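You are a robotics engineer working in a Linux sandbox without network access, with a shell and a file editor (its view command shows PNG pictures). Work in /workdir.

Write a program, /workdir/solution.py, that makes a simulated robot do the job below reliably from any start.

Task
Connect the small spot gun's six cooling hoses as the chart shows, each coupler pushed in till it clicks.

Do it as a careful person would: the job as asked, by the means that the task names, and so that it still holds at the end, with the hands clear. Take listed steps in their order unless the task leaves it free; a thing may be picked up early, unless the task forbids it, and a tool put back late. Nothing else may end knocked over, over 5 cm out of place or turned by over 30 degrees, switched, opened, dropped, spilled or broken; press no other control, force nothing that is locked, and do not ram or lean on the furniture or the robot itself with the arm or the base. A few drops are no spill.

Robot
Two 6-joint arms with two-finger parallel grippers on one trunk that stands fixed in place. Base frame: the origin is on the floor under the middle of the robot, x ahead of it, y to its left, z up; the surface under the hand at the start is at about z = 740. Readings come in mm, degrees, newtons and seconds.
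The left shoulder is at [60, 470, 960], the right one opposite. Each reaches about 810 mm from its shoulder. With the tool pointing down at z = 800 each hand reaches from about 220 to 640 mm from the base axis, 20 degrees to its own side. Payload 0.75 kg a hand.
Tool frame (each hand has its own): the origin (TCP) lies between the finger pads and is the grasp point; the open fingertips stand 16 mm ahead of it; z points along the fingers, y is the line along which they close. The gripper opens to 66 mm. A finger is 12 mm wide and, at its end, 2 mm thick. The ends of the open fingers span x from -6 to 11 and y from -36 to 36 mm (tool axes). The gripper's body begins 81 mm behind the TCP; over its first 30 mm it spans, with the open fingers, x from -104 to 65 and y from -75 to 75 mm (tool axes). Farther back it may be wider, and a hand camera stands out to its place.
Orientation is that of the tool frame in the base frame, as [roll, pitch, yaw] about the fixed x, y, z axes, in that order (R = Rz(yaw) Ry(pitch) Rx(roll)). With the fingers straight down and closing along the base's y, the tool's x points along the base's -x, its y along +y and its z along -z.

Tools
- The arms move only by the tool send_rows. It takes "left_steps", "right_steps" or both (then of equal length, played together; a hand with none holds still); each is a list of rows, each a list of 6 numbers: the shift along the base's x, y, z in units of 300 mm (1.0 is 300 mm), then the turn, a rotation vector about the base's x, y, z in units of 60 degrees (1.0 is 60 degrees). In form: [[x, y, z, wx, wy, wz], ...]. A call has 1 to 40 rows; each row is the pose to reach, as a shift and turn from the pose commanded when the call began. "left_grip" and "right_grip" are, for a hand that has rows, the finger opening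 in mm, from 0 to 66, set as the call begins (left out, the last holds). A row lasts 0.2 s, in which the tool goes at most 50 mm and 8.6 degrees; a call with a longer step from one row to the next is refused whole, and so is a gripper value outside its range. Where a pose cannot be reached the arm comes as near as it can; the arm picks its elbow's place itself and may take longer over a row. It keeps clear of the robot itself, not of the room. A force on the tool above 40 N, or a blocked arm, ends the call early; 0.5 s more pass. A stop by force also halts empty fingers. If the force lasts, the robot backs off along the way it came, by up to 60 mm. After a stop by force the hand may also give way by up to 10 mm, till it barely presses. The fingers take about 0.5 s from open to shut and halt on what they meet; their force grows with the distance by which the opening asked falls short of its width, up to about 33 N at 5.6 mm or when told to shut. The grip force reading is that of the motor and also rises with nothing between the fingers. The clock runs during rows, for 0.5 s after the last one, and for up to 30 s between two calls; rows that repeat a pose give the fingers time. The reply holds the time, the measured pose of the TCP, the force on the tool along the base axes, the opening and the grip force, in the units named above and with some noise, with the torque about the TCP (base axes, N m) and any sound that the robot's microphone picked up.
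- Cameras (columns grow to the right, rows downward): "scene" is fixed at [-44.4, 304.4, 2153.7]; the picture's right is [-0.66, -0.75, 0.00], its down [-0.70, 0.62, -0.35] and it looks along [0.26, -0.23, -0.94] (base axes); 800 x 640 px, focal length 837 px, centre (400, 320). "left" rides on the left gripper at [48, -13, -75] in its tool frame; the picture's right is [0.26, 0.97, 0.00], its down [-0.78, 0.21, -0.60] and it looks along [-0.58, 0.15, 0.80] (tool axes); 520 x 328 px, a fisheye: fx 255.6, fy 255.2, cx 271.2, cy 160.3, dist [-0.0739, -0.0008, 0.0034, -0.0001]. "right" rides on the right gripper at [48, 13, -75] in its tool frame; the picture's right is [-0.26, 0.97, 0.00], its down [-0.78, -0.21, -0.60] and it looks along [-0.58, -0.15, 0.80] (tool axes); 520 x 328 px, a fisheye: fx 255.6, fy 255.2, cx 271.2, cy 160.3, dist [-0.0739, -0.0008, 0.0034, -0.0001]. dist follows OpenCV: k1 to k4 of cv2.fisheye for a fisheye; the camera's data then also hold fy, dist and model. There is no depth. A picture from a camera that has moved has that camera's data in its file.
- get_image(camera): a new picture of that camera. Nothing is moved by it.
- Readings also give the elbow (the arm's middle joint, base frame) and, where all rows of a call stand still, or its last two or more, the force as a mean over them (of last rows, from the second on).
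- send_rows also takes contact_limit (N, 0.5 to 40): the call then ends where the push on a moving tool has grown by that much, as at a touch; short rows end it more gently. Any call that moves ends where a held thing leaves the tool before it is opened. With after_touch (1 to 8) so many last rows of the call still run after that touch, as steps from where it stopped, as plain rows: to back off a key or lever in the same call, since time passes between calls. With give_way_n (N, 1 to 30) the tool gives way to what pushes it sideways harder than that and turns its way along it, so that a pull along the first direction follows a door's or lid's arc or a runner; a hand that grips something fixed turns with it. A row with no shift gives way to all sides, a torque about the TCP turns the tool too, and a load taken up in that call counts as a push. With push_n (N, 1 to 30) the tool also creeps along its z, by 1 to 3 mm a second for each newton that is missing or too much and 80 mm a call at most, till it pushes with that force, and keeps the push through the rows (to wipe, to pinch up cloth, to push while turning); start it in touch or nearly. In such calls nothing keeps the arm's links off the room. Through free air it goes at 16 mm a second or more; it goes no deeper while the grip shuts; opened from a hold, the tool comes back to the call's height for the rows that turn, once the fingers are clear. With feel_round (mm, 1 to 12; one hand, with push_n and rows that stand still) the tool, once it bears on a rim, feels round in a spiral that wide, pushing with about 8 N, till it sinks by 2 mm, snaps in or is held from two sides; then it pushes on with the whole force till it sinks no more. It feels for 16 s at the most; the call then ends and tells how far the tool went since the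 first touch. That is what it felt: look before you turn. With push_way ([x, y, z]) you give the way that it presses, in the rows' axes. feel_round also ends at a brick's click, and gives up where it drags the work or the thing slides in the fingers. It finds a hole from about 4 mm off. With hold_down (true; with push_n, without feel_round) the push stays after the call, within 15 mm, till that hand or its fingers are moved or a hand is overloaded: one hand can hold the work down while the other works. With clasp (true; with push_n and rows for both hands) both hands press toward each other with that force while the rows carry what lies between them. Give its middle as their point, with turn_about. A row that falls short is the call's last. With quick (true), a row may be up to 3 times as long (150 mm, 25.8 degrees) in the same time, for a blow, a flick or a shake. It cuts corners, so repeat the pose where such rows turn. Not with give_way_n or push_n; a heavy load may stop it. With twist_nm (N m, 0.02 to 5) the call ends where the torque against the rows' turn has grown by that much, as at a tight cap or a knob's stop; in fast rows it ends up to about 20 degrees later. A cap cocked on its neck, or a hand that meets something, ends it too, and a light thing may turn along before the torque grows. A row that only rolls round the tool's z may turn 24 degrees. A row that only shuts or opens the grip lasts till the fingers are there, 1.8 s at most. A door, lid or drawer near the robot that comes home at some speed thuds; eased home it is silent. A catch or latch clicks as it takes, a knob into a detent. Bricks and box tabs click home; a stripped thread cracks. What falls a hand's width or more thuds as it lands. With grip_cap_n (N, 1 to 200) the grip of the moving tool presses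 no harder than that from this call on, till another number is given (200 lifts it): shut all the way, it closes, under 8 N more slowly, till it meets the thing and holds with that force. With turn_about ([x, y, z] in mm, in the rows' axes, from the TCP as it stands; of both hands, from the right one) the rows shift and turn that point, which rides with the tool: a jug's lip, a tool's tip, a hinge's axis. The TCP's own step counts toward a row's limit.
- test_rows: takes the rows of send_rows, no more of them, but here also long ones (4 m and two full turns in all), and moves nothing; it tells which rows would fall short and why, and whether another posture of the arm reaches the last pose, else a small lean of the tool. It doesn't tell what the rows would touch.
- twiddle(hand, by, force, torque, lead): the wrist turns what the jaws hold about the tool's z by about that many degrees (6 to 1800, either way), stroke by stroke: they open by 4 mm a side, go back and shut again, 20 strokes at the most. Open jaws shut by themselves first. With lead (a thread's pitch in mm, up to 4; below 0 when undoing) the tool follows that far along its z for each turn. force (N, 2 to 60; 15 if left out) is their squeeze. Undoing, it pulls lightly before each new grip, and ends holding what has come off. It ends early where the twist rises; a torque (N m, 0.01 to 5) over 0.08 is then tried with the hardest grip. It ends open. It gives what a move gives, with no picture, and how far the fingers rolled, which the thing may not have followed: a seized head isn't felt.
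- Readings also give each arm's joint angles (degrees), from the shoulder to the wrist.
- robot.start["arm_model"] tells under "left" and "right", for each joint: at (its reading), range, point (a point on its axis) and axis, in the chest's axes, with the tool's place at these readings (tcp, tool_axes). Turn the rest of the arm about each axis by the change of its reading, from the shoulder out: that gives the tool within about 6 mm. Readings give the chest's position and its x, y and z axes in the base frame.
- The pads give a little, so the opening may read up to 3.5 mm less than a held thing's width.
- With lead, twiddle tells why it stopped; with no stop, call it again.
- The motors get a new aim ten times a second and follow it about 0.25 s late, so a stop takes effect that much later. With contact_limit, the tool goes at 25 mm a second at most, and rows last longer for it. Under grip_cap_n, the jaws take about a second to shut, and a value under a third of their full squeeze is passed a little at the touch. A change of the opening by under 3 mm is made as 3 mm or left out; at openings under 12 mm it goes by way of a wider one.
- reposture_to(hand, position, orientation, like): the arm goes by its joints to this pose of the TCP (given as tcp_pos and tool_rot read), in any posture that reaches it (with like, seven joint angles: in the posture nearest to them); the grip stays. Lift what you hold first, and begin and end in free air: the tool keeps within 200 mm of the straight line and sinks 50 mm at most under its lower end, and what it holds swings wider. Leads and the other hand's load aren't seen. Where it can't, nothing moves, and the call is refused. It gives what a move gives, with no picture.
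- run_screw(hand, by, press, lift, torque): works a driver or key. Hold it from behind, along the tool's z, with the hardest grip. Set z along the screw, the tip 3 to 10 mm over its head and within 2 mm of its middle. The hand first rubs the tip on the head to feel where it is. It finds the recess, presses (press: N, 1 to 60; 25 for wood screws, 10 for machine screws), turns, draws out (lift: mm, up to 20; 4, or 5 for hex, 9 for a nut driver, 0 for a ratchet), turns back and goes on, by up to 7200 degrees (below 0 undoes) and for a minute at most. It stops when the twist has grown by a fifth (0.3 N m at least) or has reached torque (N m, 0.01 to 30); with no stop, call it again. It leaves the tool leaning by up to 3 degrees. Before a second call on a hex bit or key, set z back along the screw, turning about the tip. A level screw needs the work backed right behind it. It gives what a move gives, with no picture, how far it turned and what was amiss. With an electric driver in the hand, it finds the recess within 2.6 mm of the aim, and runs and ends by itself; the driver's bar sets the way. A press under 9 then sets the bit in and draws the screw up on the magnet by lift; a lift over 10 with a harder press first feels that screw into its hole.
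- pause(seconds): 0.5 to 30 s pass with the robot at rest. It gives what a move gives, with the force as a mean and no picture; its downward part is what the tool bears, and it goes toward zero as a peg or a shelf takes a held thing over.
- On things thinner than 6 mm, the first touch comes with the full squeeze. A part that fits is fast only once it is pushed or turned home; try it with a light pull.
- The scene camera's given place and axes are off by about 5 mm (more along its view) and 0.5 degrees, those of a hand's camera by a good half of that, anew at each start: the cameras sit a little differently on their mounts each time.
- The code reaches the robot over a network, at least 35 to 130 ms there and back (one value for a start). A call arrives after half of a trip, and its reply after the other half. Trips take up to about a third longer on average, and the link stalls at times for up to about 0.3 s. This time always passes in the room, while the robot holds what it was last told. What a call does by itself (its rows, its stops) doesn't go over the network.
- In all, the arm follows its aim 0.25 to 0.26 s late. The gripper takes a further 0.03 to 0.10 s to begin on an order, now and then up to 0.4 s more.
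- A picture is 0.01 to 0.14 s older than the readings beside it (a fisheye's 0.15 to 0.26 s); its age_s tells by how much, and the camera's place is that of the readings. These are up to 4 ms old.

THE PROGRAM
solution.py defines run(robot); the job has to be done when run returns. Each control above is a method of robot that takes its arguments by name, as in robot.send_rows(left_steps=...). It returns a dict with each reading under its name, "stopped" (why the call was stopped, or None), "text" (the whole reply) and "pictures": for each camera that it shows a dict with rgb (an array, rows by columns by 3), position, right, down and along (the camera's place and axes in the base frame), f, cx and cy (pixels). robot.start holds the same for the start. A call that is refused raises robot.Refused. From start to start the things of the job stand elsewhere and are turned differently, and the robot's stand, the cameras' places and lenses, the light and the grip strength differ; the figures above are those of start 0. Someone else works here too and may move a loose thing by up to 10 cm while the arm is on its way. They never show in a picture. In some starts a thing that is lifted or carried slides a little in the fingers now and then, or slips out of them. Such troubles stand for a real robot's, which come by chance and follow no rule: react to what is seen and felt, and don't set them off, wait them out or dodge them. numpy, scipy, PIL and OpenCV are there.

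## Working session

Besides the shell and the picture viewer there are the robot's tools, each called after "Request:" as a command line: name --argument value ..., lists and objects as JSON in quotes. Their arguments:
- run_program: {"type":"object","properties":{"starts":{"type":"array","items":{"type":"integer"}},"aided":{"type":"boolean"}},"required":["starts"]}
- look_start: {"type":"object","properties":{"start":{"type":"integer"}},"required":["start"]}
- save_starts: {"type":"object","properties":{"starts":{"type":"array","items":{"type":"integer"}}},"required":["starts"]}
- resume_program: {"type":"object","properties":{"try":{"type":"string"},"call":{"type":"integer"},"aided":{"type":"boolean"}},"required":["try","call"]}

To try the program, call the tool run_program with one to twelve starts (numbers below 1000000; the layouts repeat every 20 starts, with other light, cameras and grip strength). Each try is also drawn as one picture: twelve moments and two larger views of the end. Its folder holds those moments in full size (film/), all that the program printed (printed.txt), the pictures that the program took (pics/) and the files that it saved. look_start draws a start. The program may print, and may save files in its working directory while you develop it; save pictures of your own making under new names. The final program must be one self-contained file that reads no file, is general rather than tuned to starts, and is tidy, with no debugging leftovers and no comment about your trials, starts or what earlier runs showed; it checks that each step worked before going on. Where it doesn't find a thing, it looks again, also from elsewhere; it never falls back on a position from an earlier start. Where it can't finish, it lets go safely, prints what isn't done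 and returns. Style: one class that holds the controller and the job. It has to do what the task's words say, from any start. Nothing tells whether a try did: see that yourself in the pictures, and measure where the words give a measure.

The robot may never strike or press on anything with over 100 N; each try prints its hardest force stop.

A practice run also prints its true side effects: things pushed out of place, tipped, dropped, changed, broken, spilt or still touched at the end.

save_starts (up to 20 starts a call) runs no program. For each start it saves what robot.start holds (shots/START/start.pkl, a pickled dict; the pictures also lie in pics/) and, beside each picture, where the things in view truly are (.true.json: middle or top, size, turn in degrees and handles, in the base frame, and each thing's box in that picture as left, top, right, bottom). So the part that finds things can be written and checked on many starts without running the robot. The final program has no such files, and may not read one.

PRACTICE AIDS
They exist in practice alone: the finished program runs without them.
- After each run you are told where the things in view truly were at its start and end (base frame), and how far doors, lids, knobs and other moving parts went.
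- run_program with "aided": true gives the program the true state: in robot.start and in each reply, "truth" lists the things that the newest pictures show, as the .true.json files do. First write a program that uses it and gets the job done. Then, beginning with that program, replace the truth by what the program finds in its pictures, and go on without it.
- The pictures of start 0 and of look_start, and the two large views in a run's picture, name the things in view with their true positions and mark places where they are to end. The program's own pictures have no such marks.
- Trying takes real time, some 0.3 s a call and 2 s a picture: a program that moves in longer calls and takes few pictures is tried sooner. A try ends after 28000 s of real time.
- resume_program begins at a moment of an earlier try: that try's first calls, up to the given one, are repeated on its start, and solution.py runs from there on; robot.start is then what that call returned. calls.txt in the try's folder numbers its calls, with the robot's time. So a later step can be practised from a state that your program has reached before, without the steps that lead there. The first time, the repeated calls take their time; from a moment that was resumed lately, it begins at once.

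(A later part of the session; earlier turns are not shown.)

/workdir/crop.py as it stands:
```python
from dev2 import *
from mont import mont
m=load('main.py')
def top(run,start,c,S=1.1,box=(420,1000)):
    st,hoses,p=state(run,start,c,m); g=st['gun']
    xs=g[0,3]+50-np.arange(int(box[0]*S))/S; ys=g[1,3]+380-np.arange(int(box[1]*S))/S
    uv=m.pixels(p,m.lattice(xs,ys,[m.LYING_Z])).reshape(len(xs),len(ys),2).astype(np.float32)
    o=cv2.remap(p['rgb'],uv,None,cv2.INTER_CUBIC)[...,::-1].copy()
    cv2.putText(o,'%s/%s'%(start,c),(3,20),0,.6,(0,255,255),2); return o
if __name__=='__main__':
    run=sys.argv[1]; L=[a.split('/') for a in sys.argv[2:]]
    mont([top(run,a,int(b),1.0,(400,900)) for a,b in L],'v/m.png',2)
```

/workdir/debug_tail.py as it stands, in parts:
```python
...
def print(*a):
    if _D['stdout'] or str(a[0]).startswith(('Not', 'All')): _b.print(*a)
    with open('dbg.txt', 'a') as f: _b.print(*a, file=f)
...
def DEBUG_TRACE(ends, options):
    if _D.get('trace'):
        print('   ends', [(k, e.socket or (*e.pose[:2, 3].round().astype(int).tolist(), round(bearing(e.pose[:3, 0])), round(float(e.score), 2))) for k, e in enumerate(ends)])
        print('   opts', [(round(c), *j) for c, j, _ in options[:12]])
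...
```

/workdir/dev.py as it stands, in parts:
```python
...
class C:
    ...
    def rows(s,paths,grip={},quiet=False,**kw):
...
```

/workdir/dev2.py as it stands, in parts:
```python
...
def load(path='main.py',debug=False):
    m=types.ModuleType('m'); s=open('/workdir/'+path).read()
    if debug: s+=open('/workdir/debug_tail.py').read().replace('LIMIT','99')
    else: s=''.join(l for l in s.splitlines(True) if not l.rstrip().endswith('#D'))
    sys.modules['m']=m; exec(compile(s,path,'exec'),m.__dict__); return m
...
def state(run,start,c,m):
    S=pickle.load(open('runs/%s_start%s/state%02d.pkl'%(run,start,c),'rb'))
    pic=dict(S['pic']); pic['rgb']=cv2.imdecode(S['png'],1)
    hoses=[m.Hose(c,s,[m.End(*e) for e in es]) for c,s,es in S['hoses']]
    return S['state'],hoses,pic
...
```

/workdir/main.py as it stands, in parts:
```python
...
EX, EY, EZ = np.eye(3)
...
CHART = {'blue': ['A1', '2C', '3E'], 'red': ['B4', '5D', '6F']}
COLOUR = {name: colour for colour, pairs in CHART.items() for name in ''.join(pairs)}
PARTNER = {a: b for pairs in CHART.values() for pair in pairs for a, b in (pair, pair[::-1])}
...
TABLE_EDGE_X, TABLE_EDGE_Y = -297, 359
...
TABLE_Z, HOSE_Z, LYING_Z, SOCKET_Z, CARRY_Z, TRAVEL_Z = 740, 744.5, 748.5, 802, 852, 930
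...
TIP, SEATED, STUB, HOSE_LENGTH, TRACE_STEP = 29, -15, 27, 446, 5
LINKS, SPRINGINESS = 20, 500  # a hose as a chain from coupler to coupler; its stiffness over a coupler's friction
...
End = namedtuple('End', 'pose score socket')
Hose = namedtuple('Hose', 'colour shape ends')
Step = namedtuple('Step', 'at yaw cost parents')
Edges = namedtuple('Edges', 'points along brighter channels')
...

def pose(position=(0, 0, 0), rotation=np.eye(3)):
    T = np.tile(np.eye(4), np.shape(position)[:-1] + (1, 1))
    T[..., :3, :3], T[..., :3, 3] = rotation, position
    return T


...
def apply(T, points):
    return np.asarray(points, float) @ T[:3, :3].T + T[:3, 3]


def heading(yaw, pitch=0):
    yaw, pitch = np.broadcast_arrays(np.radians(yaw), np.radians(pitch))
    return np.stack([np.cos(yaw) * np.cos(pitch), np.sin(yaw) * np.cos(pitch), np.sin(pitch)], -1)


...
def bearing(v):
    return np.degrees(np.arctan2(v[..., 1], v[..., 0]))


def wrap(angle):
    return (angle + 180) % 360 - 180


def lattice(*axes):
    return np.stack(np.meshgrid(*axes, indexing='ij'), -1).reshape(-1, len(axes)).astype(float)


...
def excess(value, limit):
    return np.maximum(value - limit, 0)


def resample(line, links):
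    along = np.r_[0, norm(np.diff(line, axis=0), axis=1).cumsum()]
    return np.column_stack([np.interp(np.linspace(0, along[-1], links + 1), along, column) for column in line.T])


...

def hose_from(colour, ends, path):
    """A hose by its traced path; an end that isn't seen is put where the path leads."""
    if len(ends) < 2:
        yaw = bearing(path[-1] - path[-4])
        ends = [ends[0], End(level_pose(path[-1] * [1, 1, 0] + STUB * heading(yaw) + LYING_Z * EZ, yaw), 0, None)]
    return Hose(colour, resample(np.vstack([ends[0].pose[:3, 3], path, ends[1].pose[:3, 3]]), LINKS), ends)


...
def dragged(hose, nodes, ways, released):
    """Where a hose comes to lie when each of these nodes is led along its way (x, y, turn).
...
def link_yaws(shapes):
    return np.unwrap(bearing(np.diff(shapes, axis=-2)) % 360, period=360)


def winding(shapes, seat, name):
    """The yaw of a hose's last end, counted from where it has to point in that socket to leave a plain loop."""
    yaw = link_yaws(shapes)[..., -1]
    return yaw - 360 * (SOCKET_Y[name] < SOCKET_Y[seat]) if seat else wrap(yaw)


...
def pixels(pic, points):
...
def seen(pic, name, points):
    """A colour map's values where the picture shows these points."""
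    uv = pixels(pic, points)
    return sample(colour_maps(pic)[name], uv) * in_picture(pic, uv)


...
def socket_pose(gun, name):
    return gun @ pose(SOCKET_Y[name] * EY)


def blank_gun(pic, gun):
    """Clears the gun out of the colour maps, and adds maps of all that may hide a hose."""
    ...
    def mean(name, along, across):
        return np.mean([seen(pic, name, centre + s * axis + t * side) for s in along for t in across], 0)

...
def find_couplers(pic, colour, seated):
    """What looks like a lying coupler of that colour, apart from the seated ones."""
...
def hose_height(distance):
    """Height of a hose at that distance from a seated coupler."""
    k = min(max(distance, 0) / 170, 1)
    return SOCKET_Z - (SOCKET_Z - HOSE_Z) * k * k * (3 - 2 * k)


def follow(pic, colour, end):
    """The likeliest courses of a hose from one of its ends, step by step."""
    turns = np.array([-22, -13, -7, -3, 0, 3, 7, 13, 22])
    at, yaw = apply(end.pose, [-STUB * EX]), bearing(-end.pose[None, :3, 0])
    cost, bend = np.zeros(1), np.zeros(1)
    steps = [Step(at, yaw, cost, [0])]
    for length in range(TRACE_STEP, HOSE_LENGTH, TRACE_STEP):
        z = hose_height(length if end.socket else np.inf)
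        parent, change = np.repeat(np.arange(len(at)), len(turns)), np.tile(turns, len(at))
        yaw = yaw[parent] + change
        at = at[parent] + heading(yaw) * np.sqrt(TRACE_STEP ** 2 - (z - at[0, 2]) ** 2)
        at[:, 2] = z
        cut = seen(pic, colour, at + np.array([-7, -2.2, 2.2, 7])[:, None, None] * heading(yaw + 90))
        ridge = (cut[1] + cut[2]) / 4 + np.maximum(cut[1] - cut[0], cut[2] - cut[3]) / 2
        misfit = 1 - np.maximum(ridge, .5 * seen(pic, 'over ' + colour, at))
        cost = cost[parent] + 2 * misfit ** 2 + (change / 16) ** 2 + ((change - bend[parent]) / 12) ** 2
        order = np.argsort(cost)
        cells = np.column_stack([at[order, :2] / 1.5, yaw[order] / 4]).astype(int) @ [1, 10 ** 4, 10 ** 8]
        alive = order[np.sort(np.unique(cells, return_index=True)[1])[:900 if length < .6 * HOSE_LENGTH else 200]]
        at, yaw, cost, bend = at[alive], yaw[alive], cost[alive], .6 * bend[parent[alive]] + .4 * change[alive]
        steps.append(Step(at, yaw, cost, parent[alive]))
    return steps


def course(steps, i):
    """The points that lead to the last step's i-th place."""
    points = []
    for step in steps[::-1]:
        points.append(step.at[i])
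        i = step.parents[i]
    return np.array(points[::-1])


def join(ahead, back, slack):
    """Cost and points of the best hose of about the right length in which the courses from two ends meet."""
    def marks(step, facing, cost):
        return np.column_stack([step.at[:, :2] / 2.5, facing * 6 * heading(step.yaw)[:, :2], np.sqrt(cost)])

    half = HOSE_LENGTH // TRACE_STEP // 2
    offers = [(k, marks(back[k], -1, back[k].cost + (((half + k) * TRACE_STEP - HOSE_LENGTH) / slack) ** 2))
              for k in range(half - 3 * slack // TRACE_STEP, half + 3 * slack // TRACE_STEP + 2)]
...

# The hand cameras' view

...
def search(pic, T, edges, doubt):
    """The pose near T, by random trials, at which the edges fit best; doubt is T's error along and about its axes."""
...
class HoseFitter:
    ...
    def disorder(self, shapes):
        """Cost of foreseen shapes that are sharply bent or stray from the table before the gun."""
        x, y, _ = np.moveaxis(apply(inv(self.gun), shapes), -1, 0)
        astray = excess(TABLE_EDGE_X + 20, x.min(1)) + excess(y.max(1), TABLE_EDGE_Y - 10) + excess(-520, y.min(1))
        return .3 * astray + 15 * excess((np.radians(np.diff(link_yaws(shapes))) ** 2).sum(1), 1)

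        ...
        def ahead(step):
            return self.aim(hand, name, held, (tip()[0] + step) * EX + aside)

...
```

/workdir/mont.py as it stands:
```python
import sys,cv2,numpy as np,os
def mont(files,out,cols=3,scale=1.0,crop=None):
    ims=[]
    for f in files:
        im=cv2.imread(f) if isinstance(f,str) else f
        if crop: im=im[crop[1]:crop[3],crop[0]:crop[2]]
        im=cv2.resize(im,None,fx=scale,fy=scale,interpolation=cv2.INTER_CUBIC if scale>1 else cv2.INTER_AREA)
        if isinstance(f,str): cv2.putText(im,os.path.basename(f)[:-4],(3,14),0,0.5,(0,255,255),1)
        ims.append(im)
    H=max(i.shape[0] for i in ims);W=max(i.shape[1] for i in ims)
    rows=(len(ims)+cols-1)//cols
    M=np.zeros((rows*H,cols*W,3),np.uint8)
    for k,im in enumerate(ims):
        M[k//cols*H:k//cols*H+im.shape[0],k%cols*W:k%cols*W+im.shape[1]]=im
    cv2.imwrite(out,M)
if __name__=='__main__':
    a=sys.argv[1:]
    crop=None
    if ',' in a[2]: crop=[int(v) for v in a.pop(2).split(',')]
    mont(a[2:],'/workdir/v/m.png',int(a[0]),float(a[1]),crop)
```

View /workdir/v/m.png

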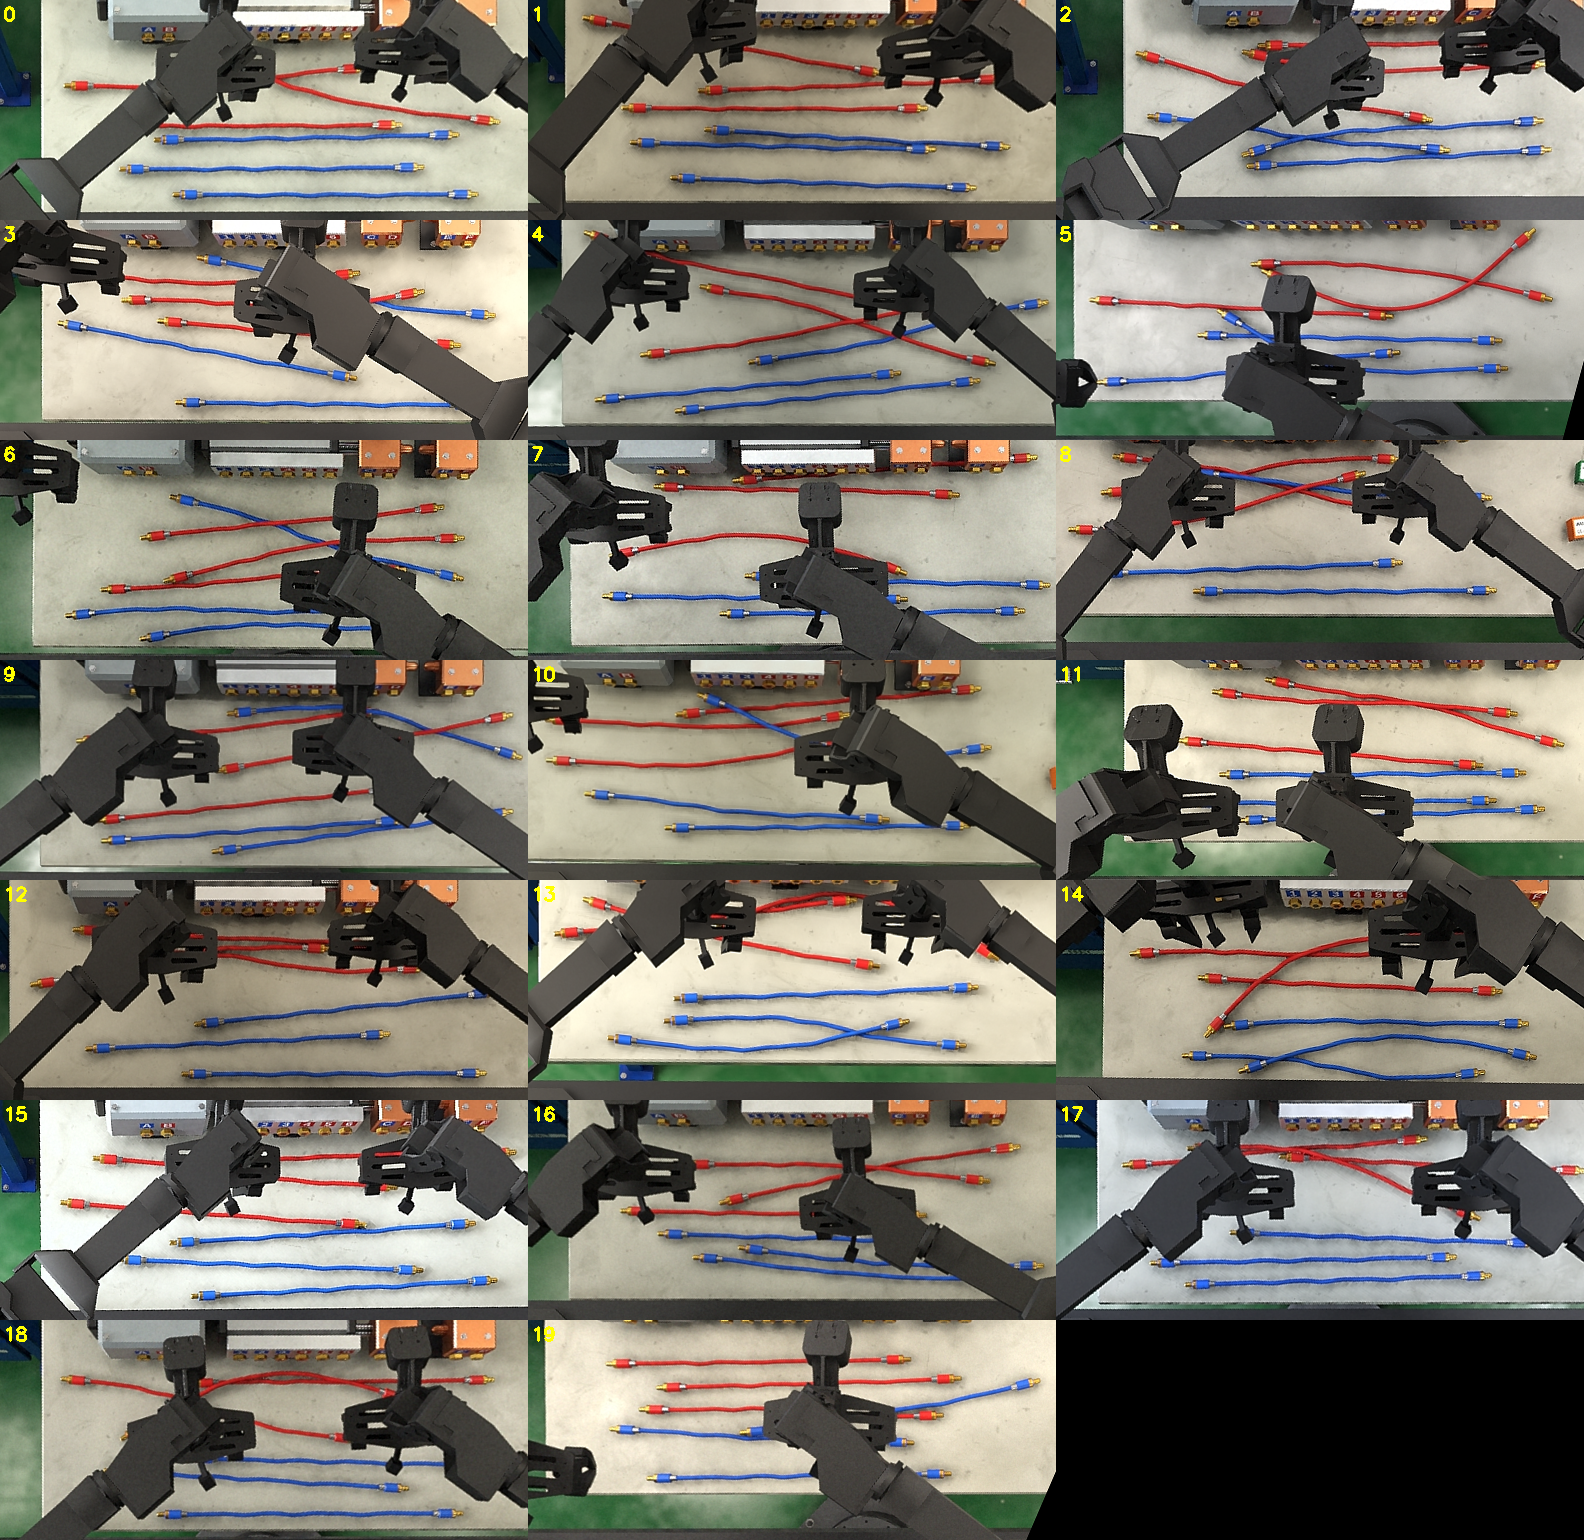

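```bash
cd /workdir && cat > t23.py <<'EOF'
from dev2 import *
from numpy.linalg import norm
m=load(); run=sys.argv[1]; rows=[]
for d in glob.glob('runs/%s_start*'%run):
    s=d.split('start')[-1]; T=open(d+'/dbg.txt').read()
    for c in T.split('\n== ')[1:]:
        h=c.split('\n')[0]; n=int(h.split()[0])
        g=re.search(r"\((-?\d+),(-?\d+)\) yaw \S+ end .*-> (\w) ",h)
        if not g or 'FAILED' in c: continue
        st,hoses,_=state(run,s,n,m); name=g[3]
        if m.PARTNER[name] in st['plugged']: continue
        xy=np.array([float(g[1]),float(g[2])])
        H=min([x for H in hoses for x in (H,m.Hose(H.colour,H.shape[::-1],H.ends[::-1]))],key=lambda H:norm(H.shape[-1,:2]-xy))
        P=m.socket_pose(st['gun'],name); yaw=m.winding(H.shape,None,name)
        w=[(H.ends[1].pose,0),(H.ends[1].pose,0),(P@m.pose(-53*m.EX),-yaw),(P@m.pose(-15*m.EX),-yaw)]
        pred=m.dragged(H,[20],np.array([[[*T[:2,3],a]] for T,a in w]),False)[0]
        _,after,_=state(run,s,n+1,m); A=[x for x in after if x.ends[0].socket==name][0]
        rows.append((norm(P[:2,3]-H.shape[0,:2]),s,n,name,norm(pred[0,:2]-H.shape[0,:2]),norm(A.shape[-1,:2]-H.shape[0,:2]),norm(pred[0,:2]-A.shape[-1,:2]),abs(m.wrap(m.link_yaws(pred[::-1])[-1]-m.link_yaws(A.shape)[-1])),A.ends[1].score))
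for r in sorted(rows): print('d %3.0f  %s/%d %s  pred move %3.0f actual %3.0f err %3.0f yawerr %3.0f score %.2f'%r)
EOF
python3 t23.py 022
```

```text
d 104  10/6 5  pred move 132 actual 498 err 630 yawerr  90 score 0.83
d 182  5/4 5  pred move  29 actual 391 err 406 yawerr  21 score 0.00
d 186  0/13 5  pred move 120 actual  69 err  59 yawerr   3 score 0.00
d 204  8/22 6  pred move  70 actual  46 err  97 yawerr  14 score 0.88
d 212  9/9 5  pred move 116 actual  18 err 129 yawerr  22 score 0.93
d 219  1/3 4  pred move  74 actual 491 err 558 yawerr  36 score 0.00
d 221  6/1 5  pred move  57 actual  84 err  29 yawerr  44 score 0.93
d 228  3/10 5  pred move  78 actual  19 err  59 yawerr  52 score 0.64
d 251  1/13 6  pred move  19 actual  33 err  16 yawerr  18 score 0.90
d 260  7/11 D  pred move  58 actual  53 err   8 yawerr  34 score 0.94
d 278  8/26 D  pred move  22 actual  16 err  10 yawerr  38 score 0.88
d 286  4/5 6  pred move  13 actual  22 err  17 yawerr  51 score 0.94
d 299  1/17 3  pred move  74 actual  52 err  30 yawerr   4 score 0.76
d 303  9/7 6  pred move  15 actual  10 err   5 yawerr  34 score 0.92
d 310  8/28 1  pred move  68 actual  78 err  25 yawerr   6 score 0.90
d 313  11/17 1  pred move  73 actual  65 err  17 yawerr   9 score 0.85
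d 323  3/7 1  pred move  22 actual  15 err   8 yawerr   2 score 0.80
d 325  2/11 1  pred move  30 actual  31 err   6 yawerr   0 score 0.91
d 326  9/11 2  pred move  53 actual  46 err  16 yawerr   7 score 0.89
d 328  3/1 B  pred move   9 actual  14 err  19 yawerr  45 score 0.91
d 338  0/1 B  pred move   4 actual  34 err  38 yawerr  39 score 0.83
d 339  0/7 3  pred move  28 actual  33 err  13 yawerr  10 score 0.58
d 362  9/1 E  pred move  18 actual  14 err  31 yawerr  42 score 0.76
d 373  7/18 A  pred move  28 actual  26 err   3 yawerr  11 score 0.84
d 377  9/3 4  pred move   1 actual  20 err  20 yawerr  19 score 0.90
d 381  8/30 C  pred move  39 actual  38 err   5 yawerr   7 score 0.86
d 382  11/5 D  pred move   8 actual  18 err  10 yawerr   7 score 0.00
d 391  10/2 F  pred move   6 actual  15 err   9 yawerr  32 score 0.80
d 392  11/15 3  pred move  29 actual  32 err   5 yawerr   2 score 0.93
d 399  7/7 B  pred move  36 actual  30 err   7 yawerr   9 score 0.81
d 405  4/17 2  pred move  20 actual  15 err   5 yawerr   6 score 0.86
d 413  4/7 E  pred move   3 actual  10 err  11 yawerr  19 score 0.85
d 415  8/1 B  pred move  21 actual  27 err  13 yawerr  30 score 0.88
d 419  2/6 C  pred move  19 actual   9 err  10 yawerr   1 score 0.86
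d 420  7/13 E  pred move   1 actual  43 err  43 yawerr  10 score 0.00
d 425  3/3 E  pred move   7 actual   7 err   3 yawerr   2 score 0.89
d 430  1/15 2  pred move   2 actual   1 err   3 yawerr  13 score 0.75
d 433  8/4 E  pred move  29 actual   6 err  28 yawerr  41 score 0.82
d 443  11/8 B  pred move   1 actual   5 err   5 yawerr   5 score 0.86
d 447  4/19 A  pred move   4 actual  18 err  21 yawerr   8 score 0.64
d 451  10/9 3  pred move  13 actual  24 err  11 yawerr   2 score 0.86
d 455  0/4 F  pred move  58 actual  59 err   9 yawerr   1 score 0.95
d 455  11/12 C  pred move   3 actual  13 err  10 yawerr   4 score 0.79
d 456  4/14 B  pred move  27 actual  48 err  27 yawerr   4 score 0.00
d 459  6/3 E  pred move  56 actual  65 err  11 yawerr   2 score 0.84
d 465  2/2 F  pred move  71 actual  84 err  15 yawerr   3 score 0.87
d 466  3/13 2  pred move   3 actual  21 err  18 yawerr   4 score 0.90
d 467  6/12 A  pred move   5 actual   2 err   5 yawerr   9 score 0.81
d 468  6/8 B  pred move  20 actual  13 err   7 yawerr   8 score 0.60
d 473  6/16 C  pred move   6 actual  12 err   7 yawerr   4 score 0.85
d 474  10/16 2  pred move  17 actual  31 err  14 yawerr   2 score 0.88
d 474  7/20 2  pred move  18 actual  33 err  16 yawerr   4 score 0.87
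d 476  5/21 E  pred move  48 actual  70 err  23 yawerr   4 score 0.83
d 484  0/11 C  pred move  35 actual  51 err  16 yawerr   3 score 0.86
d 513  2/4 B  pred move 104 actual 116 err  12 yawerr   1 score 0.90
d 516  10/12 A  pred move  66 actual  68 err   4 yawerr   6 score 0.82
d 528  6/5 F  pred move  91 actual  83 err  13 yawerr   0 score 0.85
d 535  3/5 F  pred move 114 actual 123 err  10 yawerr   0 score 0.89
d 536  2/9 E  pred move  88 actual 111 err  25 yawerr   6 score 0.88
d 549  7/5 F  pred move 150 actual 148 err  16 yawerr   2 score 0.91
d 556  2/15 D  pred move 159 actual 210 err  62 yawerr   2 score 0.88
d 564  4/2 D  pred move 172 actual 173 err  18 yawerr   0 score 0.90
d 580  11/1 F  pred move 173 actual 194 err  21 yawerr   2 score 0.95
d 582  1/1 D  pred move 189 actual 200 err  13 yawerr   3 score 0.88
d 594  1/19 A  pred move 144 actual 152 err  18 yawerr   2 score 0.85
d 607  5/2 B  pred move 206 actual 220 err  33 yawerr  18 score 0.88
d 632  0/16 A  pred move 188 actual 198 err  20 yawerr   2 score 0.90
d 674  9/14 A  pred move 245 actual 263 err  36 yawerr   2 score 0.87
```

```bash
cd /workdir && python3 - <<'EOF'
s=open('main.py').read()
a=s.index("def follow(pic, colour, end):"); b=s.index("# The hand cameras' view")
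new='''def follow(pic, colour, end):
    """The likeliest courses of a hose from one of its ends, as a tree of places; the last is the best at full length."""
    turns = np.array([-22, -13, -7, -3, 0, 3, 7, 13, 22])
    at, yaw = apply(end.pose, [-STUB * EX]), bearing(-end.pose[None, :3, 0])
    cost, bend = np.zeros(1), np.zeros(1)
    steps, earlier = [(at, yaw, cost, [0], [-1])], 0
    for length in range(TRACE_STEP, HOSE_LENGTH, TRACE_STEP):
        z, count = hose_height(length if end.socket else np.inf), len(at)
        parent, change = np.repeat(np.arange(count), len(turns)), np.tile(turns, count)
        yaw = yaw[parent] + change
        at = at[parent] + heading(yaw) * np.sqrt(TRACE_STEP ** 2 - (z - at[0, 2]) ** 2)
        at[:, 2] = z
        cut = seen(pic, colour, at + np.array([-7, -2.2, 2.2, 7])[:, None, None] * heading(yaw + 90))
        ridge = (cut[1] + cut[2]) / 4 + np.maximum(cut[1] - cut[0], cut[2] - cut[3]) / 2
        misfit = 1 - np.maximum(ridge, .5 * seen(pic, 'over ' + colour, at))
        cost = cost[parent] + 2 * misfit ** 2 + (change / 16) ** 2 + ((change - bend[parent]) / 12) ** 2
        width = 900 if length < .6 * HOSE_LENGTH else 200 if length + TRACE_STEP < HOSE_LENGTH else 1
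        alive = cheapest(np.column_stack([at[:, :2] / 1.5, yaw / 4]), cost)[:width]
        at, yaw, cost, bend = at[alive], yaw[alive], cost[alive], .6 * bend[parent[alive]] + .4 * change[alive]
        steps.append((at, yaw, cost, [length] * len(alive), earlier + parent[alive]))
        earlier += count
    at, yaw, cost, length, parent = map(np.concatenate, zip(*steps))
    return Trail(at, yaw, cost, length, parent, cheapest(np.column_stack([at[:, :2] / 4, length / 10]), cost))


def cheapest(cells, costs):
    """The index of the cheapest item in each cell of a unit grid, in the order of their costs."""
    order = np.argsort(costs)
    return order[np.sort(np.unique(cells[order].astype(int) @ [1, 10 ** 4, 10 ** 8], return_index=True)[1])]


def course(trail, i):
    """The points that lead to a trail's i-th place."""
    chain = [i]
    while trail.parent[chain[-1]] >= 0:
        chain.append(trail.parent[chain[-1]])
    return trail.at[chain[::-1]]


def join(ahead, back, slack, kinked):
    """Cost and points of the best hose of about the right length in which the courses from two ends meet.

    A hose that rears up looks shorter than it is, and kinked.
    """
    def marks(trail, facing, reach):
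        rows = trail.sparse if kinked else np.flatnonzero(abs(trail.length - HOSE_LENGTH / 2) <= reach)
        return rows, np.column_stack([trail.at[rows, :2] / 2.5, facing * 6 * (not kinked) * heading(trail.yaw[rows]),
                                      facing * (trail.length[rows] - HOSE_LENGTH / 2 + 15 * kinked) / slack])

    (i, asked), (j, offered) = marks(ahead, 1, TRACE_STEP / 2), marks(back, -1, 3 * slack + TRACE_STEP)
    gaps, nearest = KDTree(np.c_[offered, np.sqrt(back.cost[j])]).query(np.c_[asked, 0 * i], distance_upper_bound=12)
    costs = ahead.cost[i] + gaps ** 2 + 18 * kinked
    best = costs.argmin()
    return costs[best], np.vstack([course(ahead, i[best]), course(back, j[nearest[best] % len(j)])[-2::-1]])


def trace_hoses(pic, colour, gun, plugged, known):
    """The likeliest ways to read the picture as the hoses of that colour, best first: cost and hoses.

    A hose is the likelier for lying where one of the known hoses lay, and for joining the sockets that it should.
    """
    ends = [End(socket_pose(gun, name) @ pose(SEATED * EX), 1, name) for name in plugged if COLOUR[name] == colour]
    seats = [end.socket for end in ends]
    ends += find_couplers(pic, colour, ends)
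    trails = [follow(pic, colour, end) for end in ends]
    options = []
    for i, j in itertools.combinations_with_replacement(range(len(ends)), 2):
        a, b = ends[i].socket, ends[j].socket if j > i else None
        if i == j:
            misfit, path = trails[i].cost[-1] + 6, course(trails[i], -1)
        else:
            misfit, path = min(join(trails[i], trails[j], 5 + 6 * (bool(a) + bool(b)), False),
                               join(trails[i], trails[j], 25, True), key=lambda joint: joint[0])
        if misfit < np.inf:
            joined = sorted({i, j})
            hose = hose_from(colour, [ends[k] for k in joined], path, misfit)
            moved = min((norm(hose.shape - old.shape[::way], axis=1).max() for old in known for way in (1, -1)), default=99)
            cost = misfit - sum(30 * (ends[k].score - .4) for k in joined) - 5 * (moved < 18) + 12 * astray(hose, plugged)
            options.append((cost, joined, hose))
    options = sorted(options, key=lambda option: option[0])[:40]
    spots = apply(gun, lattice(np.arange(TABLE_EDGE_X, 40, 4), np.arange(-560, TABLE_EDGE_Y, 4), [HOSE_Z - SOCKET_Z]))
    spots = pixels(pic, spots[seen(pic, colour, spots) > .6])
    gaps = np.array([KDTree(pixels(pic, resample(hose.shape, 200))).query(spots)[0] for *_, hose in options] + [99 + spots[:, 0]])
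    readings = []
    for count in range(len(CHART[colour]) + 1):
        for chosen in itertools.combinations(range(len(options)), count):
            used = [j for k in chosen for j in options[k][1]]
            if len(set(used)) == len(used):
                unexplained = gaps[[*chosen, -1]].min(0) > 6.5
                missing = 30 * (len(CHART[colour]) - count) + 100 * len(set(range(len(seats))) - set(used))
                readings.append((sum(options[k][0] for k in chosen) + .3 * unexplained.sum() + missing, chosen, unexplained))
    DEBUG_TRACE(ends, options)  #D
    return [(total, [options[k][2]._replace(doubt=(options[k][2].doubt, (unexplained & (gaps[k] < 16)).sum(), unexplained.sum())) for k in chosen])
            for total, chosen, unexplained in sorted(readings, key=lambda reading: reading[0])[:30]]


'''
s=s[:a]+new+s[b:]
s=s.replace("Hose = namedtuple('Hose', 'colour shape ends')","Hose = namedtuple('Hose', 'colour shape ends doubt')")
s=s.replace("Step = namedtuple('Step', 'at yaw cost parents')","Trail = namedtuple('Trail', 'at yaw cost length parent sparse')")
s=s.replace("def hose_from(colour, ends, path):","def hose_from(colour, ends, path, doubt):")
s=s.replace("""ends[1].pose[:3, 3]]), LINKS), ends)
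""","""ends[1].pose[:3, 3]]), LINKS), ends, doubt)


def astray(hose, plugged):
    \"\"\"Whether a hose sits in a socket that it can't stay in: its other end has gone, or must go, to a wrong one.\"\"\"
    a, b = (end.socket for end in hose.ends)
    return bool(a) and b != PARTNER[a] and bool(b or PARTNER[a] in plugged)
""")
s=s.replace("        astray = excess(TABLE_EDGE_X","        stray = excess(TABLE_EDGE_X").replace("return .3 * astray +","return .3 * stray +")
open('main.py','w').write(s)
d=open('dev2.py').read().replace("hoses=[m.Hose(c,s,[m.End(*e) for e in es]) for c,s,es in S['hoses']]","hoses=[m.Hose(*(h[0],h[1],[m.End(*e) for e in h[2]],h[3] if len(h)>3 else 0)[:len(m.Hose._fields)]) for h in S['hoses']]")
open('dev2.py','w').write(d)
EOF
cat > rt.py <<'EOF'
# re-trace saved states:  rt.py RUN [starts]
from dev2 import *
from numpy.linalg import norm
from multiprocessing import Pool
import time
m=load(); run=sys.argv[1]
def key(h): return frozenset(e.socket or (tuple((e.pose[:2,3]).round().astype(int).tolist()) if e.score else None) for e in h.ends)
def work(s):
    known=[];out=[]
    for f in sorted(glob.glob('runs/%s_start%s/state*.pkl'%(run,s))):
        c=int(f[-6:-4]); st,old,pic=state(run,s,c,m); t=time.time(); m.blank_gun(pic,st['gun']); new=[]; R={}
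        for colour in m.CHART:
            r=m.trace_hoses(pic,colour,st['gun'],st['plugged'],known); new+=r[0][1]; R[colour]=[(t_,[(h.colour,h.shape,[tuple(e) for e in h.ends],h.doubt) for h in hs]) for t_,hs in r[:8]]
        known=new; out.append((s,c,R,[key(h) for h in new if key(h) not in map(key,old)],time.time()-t))
    return out
if __name__=='__main__':
    starts=sys.argv[2:] or [d.split('start')[-1] for d in glob.glob('runs/%s_start*'%run)]
    with Pool(2) as p: O=sum(p.map(work,starts,1),[])
    pickle.dump(O,open('tmp/rt%s.pkl'%run,'wb')); print(len(O),np.mean([o[-1] for o in O]))
EOF
time OMP_NUM_THREADS=1 python3 rt.py 022 10 1
```

```text
58 4.1016361055703
real	2m19.396s
user	3m22.821s
sys	0m0.418s
```

```bash
cd /workdir && cat > rv.py <<'EOF'
# list / view re-traces: rv.py RUN [start/cycle ...]
from crop import *
from numpy.linalg import norm
run=sys.argv[1]; O=pickle.load(open('tmp/rt%s.pkl'%run,'rb'))
def desc(h): return '%s%s'%([e[2] or (*e[0][:2,3].round().astype(int).tolist(),round(float(e[1]),1)) for e in h[2]],np.round(h[3]).astype(int).tolist())
if len(sys.argv)==2:
    last=None
    for s,c,R,diff,t in O:
        for colour,r in R.items():
            bad=[h for h in r[0][1] if np.atleast_1d(h[3])[0]>22 or np.atleast_1d(h[3])[-1]>12 or any(e[1]==0 for e in h[2])]
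            d=[k for k in diff if any(frozenset(e[2] or (tuple(e[0][:2,3].round().astype(int).tolist()) if e[1] else None) for e in h[2])==k for h in r[0][1])]
            line=' '.join(desc(h) for h in r[0][1])
            if (bad or d): print('%s/%d'%(s,c),colour[0],'D'*len(d),[round(x[0]) for x in r[:2]],line.replace(', ',','))
else:
    ims=[]
    for a in sys.argv[2:]:
        s,c=a.split('/'); c=int(c); o=top(run,s,c,1.0,(380,900)); st,_,p=state(run,s,c,m); g=st['gun']; cam=p['position']
        R=[x for x in O if x[0]==s and x[1]==c][0][2]
        def uv(P):
            P=np.atleast_2d(P); P=cam+(P-cam)*((m.LYING_Z-cam[2])/(P[:,2]-cam[2]))[:,None]; return np.column_stack([g[1,3]+380-P[:,1],g[0,3]+50-P[:,0]])
        for r in R.values():
            for k,h in enumerate(r[0][1]):
                col=[(0,255,255),(0,255,0),(255,255,255)][k]
                cv2.polylines(o,[(uv(h[1])*16).astype(np.int32)],False,col,1,cv2.LINE_AA,4)
                for e in h[2]: cv2.circle(o,tuple(uv(e[0][:3,3])[0].astype(int).tolist()),12,col if e[1] else (0,0,0),1,cv2.LINE_AA)
        ims.append(o)
    mont(ims,'v/m.png',2)
EOF
python3 rv.py 022 | cut -c1-200
```

```text
10/1 r  [-25, -13] [(378,460,0.8),(414,-37,0.6)][9,0,0] [(458,-38,0.9),(452,463,0.8)][15,0,0] [(464,224,0.9),(506,-275,0.8)][24,0,0]
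10/5 b  [-49, -32] [(260,-256,0.9),(256,244,0.9)][6,0,0] [(398,-302,0.9),(486,156,0.8)][10,0,0] [(316,391,0.9),(276,-103,0.0)][13,0,0]
10/7 r DD [-53, -36] ['F','6'][9,0,12] [(412,-38,0.9),(378,460,0.8)][11,12,12] ['5',(417,-132,0.9)][32,12,12]
10/8 r DD [-55, -37] ['F','6'][8,0,15] [(414,-30,0.9),(314,446,0.9)][11,15,15] ['5',(422,-118,0.9)][31,9,15]
10/9 r D [-16, -13] ['F','6'][10,14,80] ['5','D'][15,19,80] [(426,-117,0.7),(370,-86,0.0)][22,37,80]
10/10 r D [-51, -24] ['F','6'][10,0,0] ['5','D'][13,0,0] [(428,-26,0.9),(442,-112,0.7)][34,0,0]
10/11 r D [-46, -15] ['5','D'][13,0,0] ['F','6'][15,0,0] [(428,-25,0.9),(442,-112,0.8)][33,0,0]
10/12 b  [-65, -47] [(260,-256,0.9),(256,244,0.9)][5,0,0] [(326,390,0.8),(273,-108,0.8)][7,0,0] ['3','E'][22,0,0]
10/12 r D [48, 53] ['F','6'][20,19,118] ['5','D'][35,33,118]
10/13 b  [-68, -50] [(260,-256,0.9),(256,244,0.9)][5,0,0] ['A',(272,-41,0.8)][9,0,0] ['3','E'][22,0,0]
10/13 r D [38, 46] ['F','6'][20,19,116] ['5','D'][35,33,116]
10/14 r DD [21, 39] ['F','6'][20,1,11] ['D',(527,-75,0.0)][22,11,11] ['5',(519,-56,0.0)][29,10,11]
10/15 r D [41, 45] ['F','6'][22,16,105] ['5','D'][34,21,105]
10/16 r D [37, 52] ['F','6'][22,16,108] ['5','D'][34,21,108]
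10/17 r D [33, 46] ['F','6'][22,19,95] ['5','D'][34,21,95]
10/18 r D [28, 44] ['F','6'][24,17,64] ['5','D'][37,22,64]
10/19 r D [30, 45] ['F','6'][25,18,66] ['5','D'][37,22,66]
10/20 r D [29, 45] ['F','6'][24,18,66] ['5','D'][37,22,66]
10/21 r D [29, 45] ['F','6'][25,17,66] ['5','D'][37,23,66]
10/22 r D [29, 45] ['F','6'][24,18,66] ['5','D'][37,22,66]
10/23 r D [28, 45] ['F','6'][24,17,65] ['5','D'][37,22,65]
10/24 r D [30, 46] ['F','6'][25,18,66] ['5','D'][37,22,66]
10/25 r D [29, 44] ['F','6'][24,18,65] ['5','D'][37,22,65]
10/26 r D [31, 45] ['F','6'][25,18,68] ['5','D'][37,22,68]
10/27 r D [30, 44] ['F','6'][24,17,66] ['5','D'][38,23,66]
10/28 r D [28, 44] ['F','6'][24,17,65] ['5','D'][37,22,65]
10/29 r D [29, 45] ['F','6'][25,17,65] ['5','D'][37,22,65]
10/30 r D [30, 44] ['F','6'][24,18,66] ['5','D'][38,22,66]
10/31 r D [29, 45] ['F','6'][25,18,66] ['5','D'][37,22,66]
10/32 r D [28, 45] ['F','6'][24,17,64] ['5','D'][37,22,64]
10/33 r D [29, 45] ['F','6'][24,18,66] ['5','D'][36,22,66]
10/34 r D [28, 44] ['F','6'][24,17,64] ['5','D'][37,22,64]
10/35 r D [29, 45] ['F','6'][25,18,65] ['5','D'][37,22,65]
1/1 r  [-47, -28] [(365,322,0.9),(364,-178,0.9)][9,0,0] [(398,182,0.9),(416,-316,0.9)][10,0,0] [(432,-98,0.9),(524,394,0.9)][24,0,0]
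1/4 r D [-46, -27] [(365,322,0.9),(364,-178,0.9)][14,0,0] ['D','5'][16,0,0] ['4',(378,174,0.9)][28,0,0]
1/5 r D [-55, -36] ['D','5'][16,0,0] [(365,322,0.9),(364,-178,0.9)][15,0,0] ['4',(378,174,0.9)][29,0,0]
1/6 r D [-54, -34] ['D','5'][15,0,0] [(365,322,0.9),(363,-178,0.9)][11,0,0] ['4',(398,165,0.9)][30,0,0]
1/7 r D [-60, -41] ['D','5'][14,0,0] [(365,322,0.9),(363,-178,0.9)][11,0,0] ['4',(398,165,0.9)][30,0,0]
1/8 r D [-59, -38] ['D','5'][14,0,0] [(365,322,0.9),(363,-178,0.9)][12,0,0] ['4',(398,165,0.9)][30,0,0]
1/9 r D [-60, -39] ['D','5'][14,0,0] [(365,322,0.9),(363,-178,0.9)][11,0,0] ['4',(398,165,0.9)][30,0,0]
1/10 r D [-58, -38] ['D','5'][14,0,0] [(365,322,0.9),(363,-178,0.9)][12,0,0] ['4',(398,166,0.9)][30,0,0]
1/11 r  [-52, -32] ['D','5'][13,7,7] [(365,322,0.9),(363,-176,0.9)][13,7,7] ['4',(404,158,0.9)][30,7,7]
1/12 b  [-34, -21] [(238,233,0.8),(221,-266,0.8)][7,0,0] [(302,306,0.8),(290,-194,0.6)][14,0,0] [(296,-328,0.8),(324,171,0.6)][23,0,0]
1/13 b  [-7, 0] [(238,232,0.8),(221,-266,0.8)][7,0,31] [(302,306,0.8),(290,-194,0.7)][18,31,31] [(296,-328,0.8),(324,171,0.6)][32,31,31]
1/14 r D [-35, -16] ['6',(465,-368,0.9)][10,9,9] ['D','5'][16,9,9] ['4','B'][41,9,9]
1/15 r D [-47, -17] ['6','F'][10,7,7] ['D','5'][17,7,7] ['4','B'][42,7,7]
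1/16 r D [-49, -13] ['6','F'][10,8,8] ['D','5'][18,8,8] ['4','B'][44,8,8]
1/17 r D [-47, -11] ['6','F'][12,8,8] ['D','5'][19,8,8] ['4','B'][43,8,8]
1/18 r D [-43, -8] ['6','F'][13,7,7] ['D','5'][19,7,7] ['4','B'][46,7,7]
1/19 r D [-33, 3] ['6','F'][16,7,7] ['D','5'][26,7,7] ['4','B'][46,7,7]
1/20 r D [-33, 2] ['6','F'][16,7,7] ['D','5'][26,7,7] ['4','B'][46,7,7]
1/21 r D [-33, 2] ['6','F'][16,7,7] ['D','5'][26,7,7] ['4','B'][46,7,7]
1/22 r D [-34, 1] ['6','F'][16,7,7] ['D','5'][25,7,7] ['4','B'][46,7,7]
1/23 r D [-31, 4] ['6','F'][16,7,7] ['D','5'][26,7,7] ['4','B'][48,7,7]
```

```bash
cd /workdir && python3 rv.py 022 10/7 10/9 10/10 10/12 10/14 10/18 1/13 1/19
```

```text
(no output)
```

View /workdir/v/m.png

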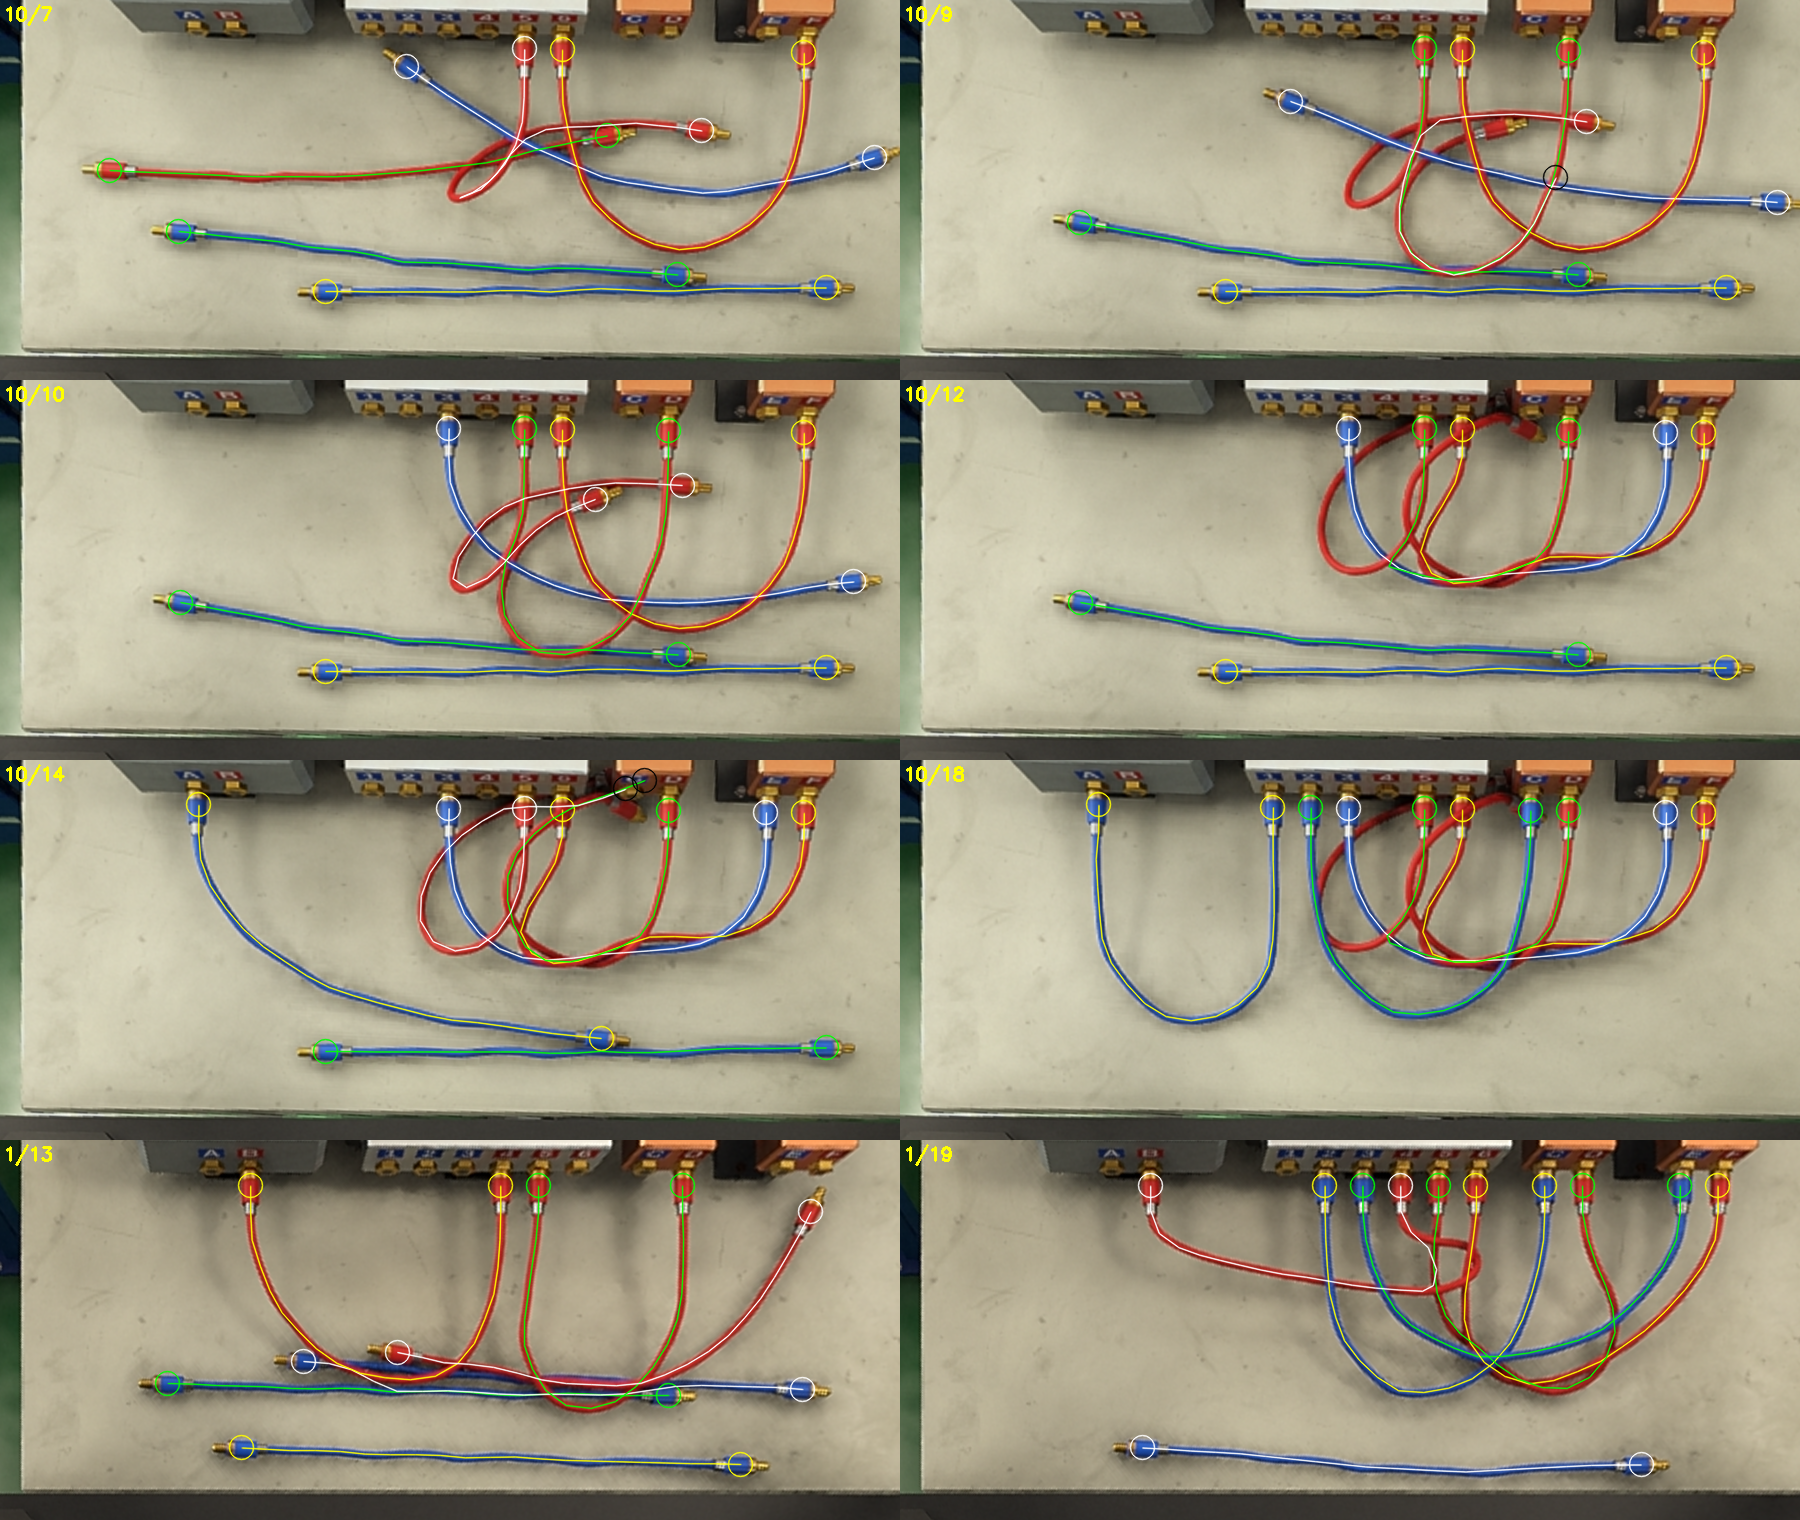

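```bash
cd /workdir && OMP_NUM_THREADS=1 timeout 570 python3 rt.py 022 0 2 3 4 6 7 8 9 11 && python3 - <<'EOF'
import pickle,numpy as np
O=pickle.load(open('tmp/rt022.pkl','rb'))
for kind in (0,1,2):
    rows=[(h[3][0],h[3][1],s,c,h) for s,c,R,diff,t in O for r in R.values() for h in r[0][1] if sum(bool(e[2]) for e in h[2])==kind]
    print(kind,len(rows),np.percentile([r[0] for r in rows],[10,50,75,90,97,100]).round(),np.percentile([r[1] for r in rows],[50,75,90,97,100]))
    if kind<2: print('  ',' '.join('%s/%d%s:%d+%d%s'%(s,c,h[0][0],a,b,'?'*(h[2][1][1]==0)) for a,b,s,c,h in rows if a+b>22 or h[2][1][1]==0))
print([(s,c,diff) for s,c,R,diff,t in O if diff])
EOF
```

```text
181 3.832770178989811
0 535 [ 6.  7.  9. 13. 17. 43.] [ 0.  0.  0.  0. 46.]Traceback (most recent call last):
  File "<stdin>", line 6, in <module>
  File "<stdin>", line 6, in <genexpr>
TypeError: can't multiply sequence by non-int of type 'numpy.bool'
```

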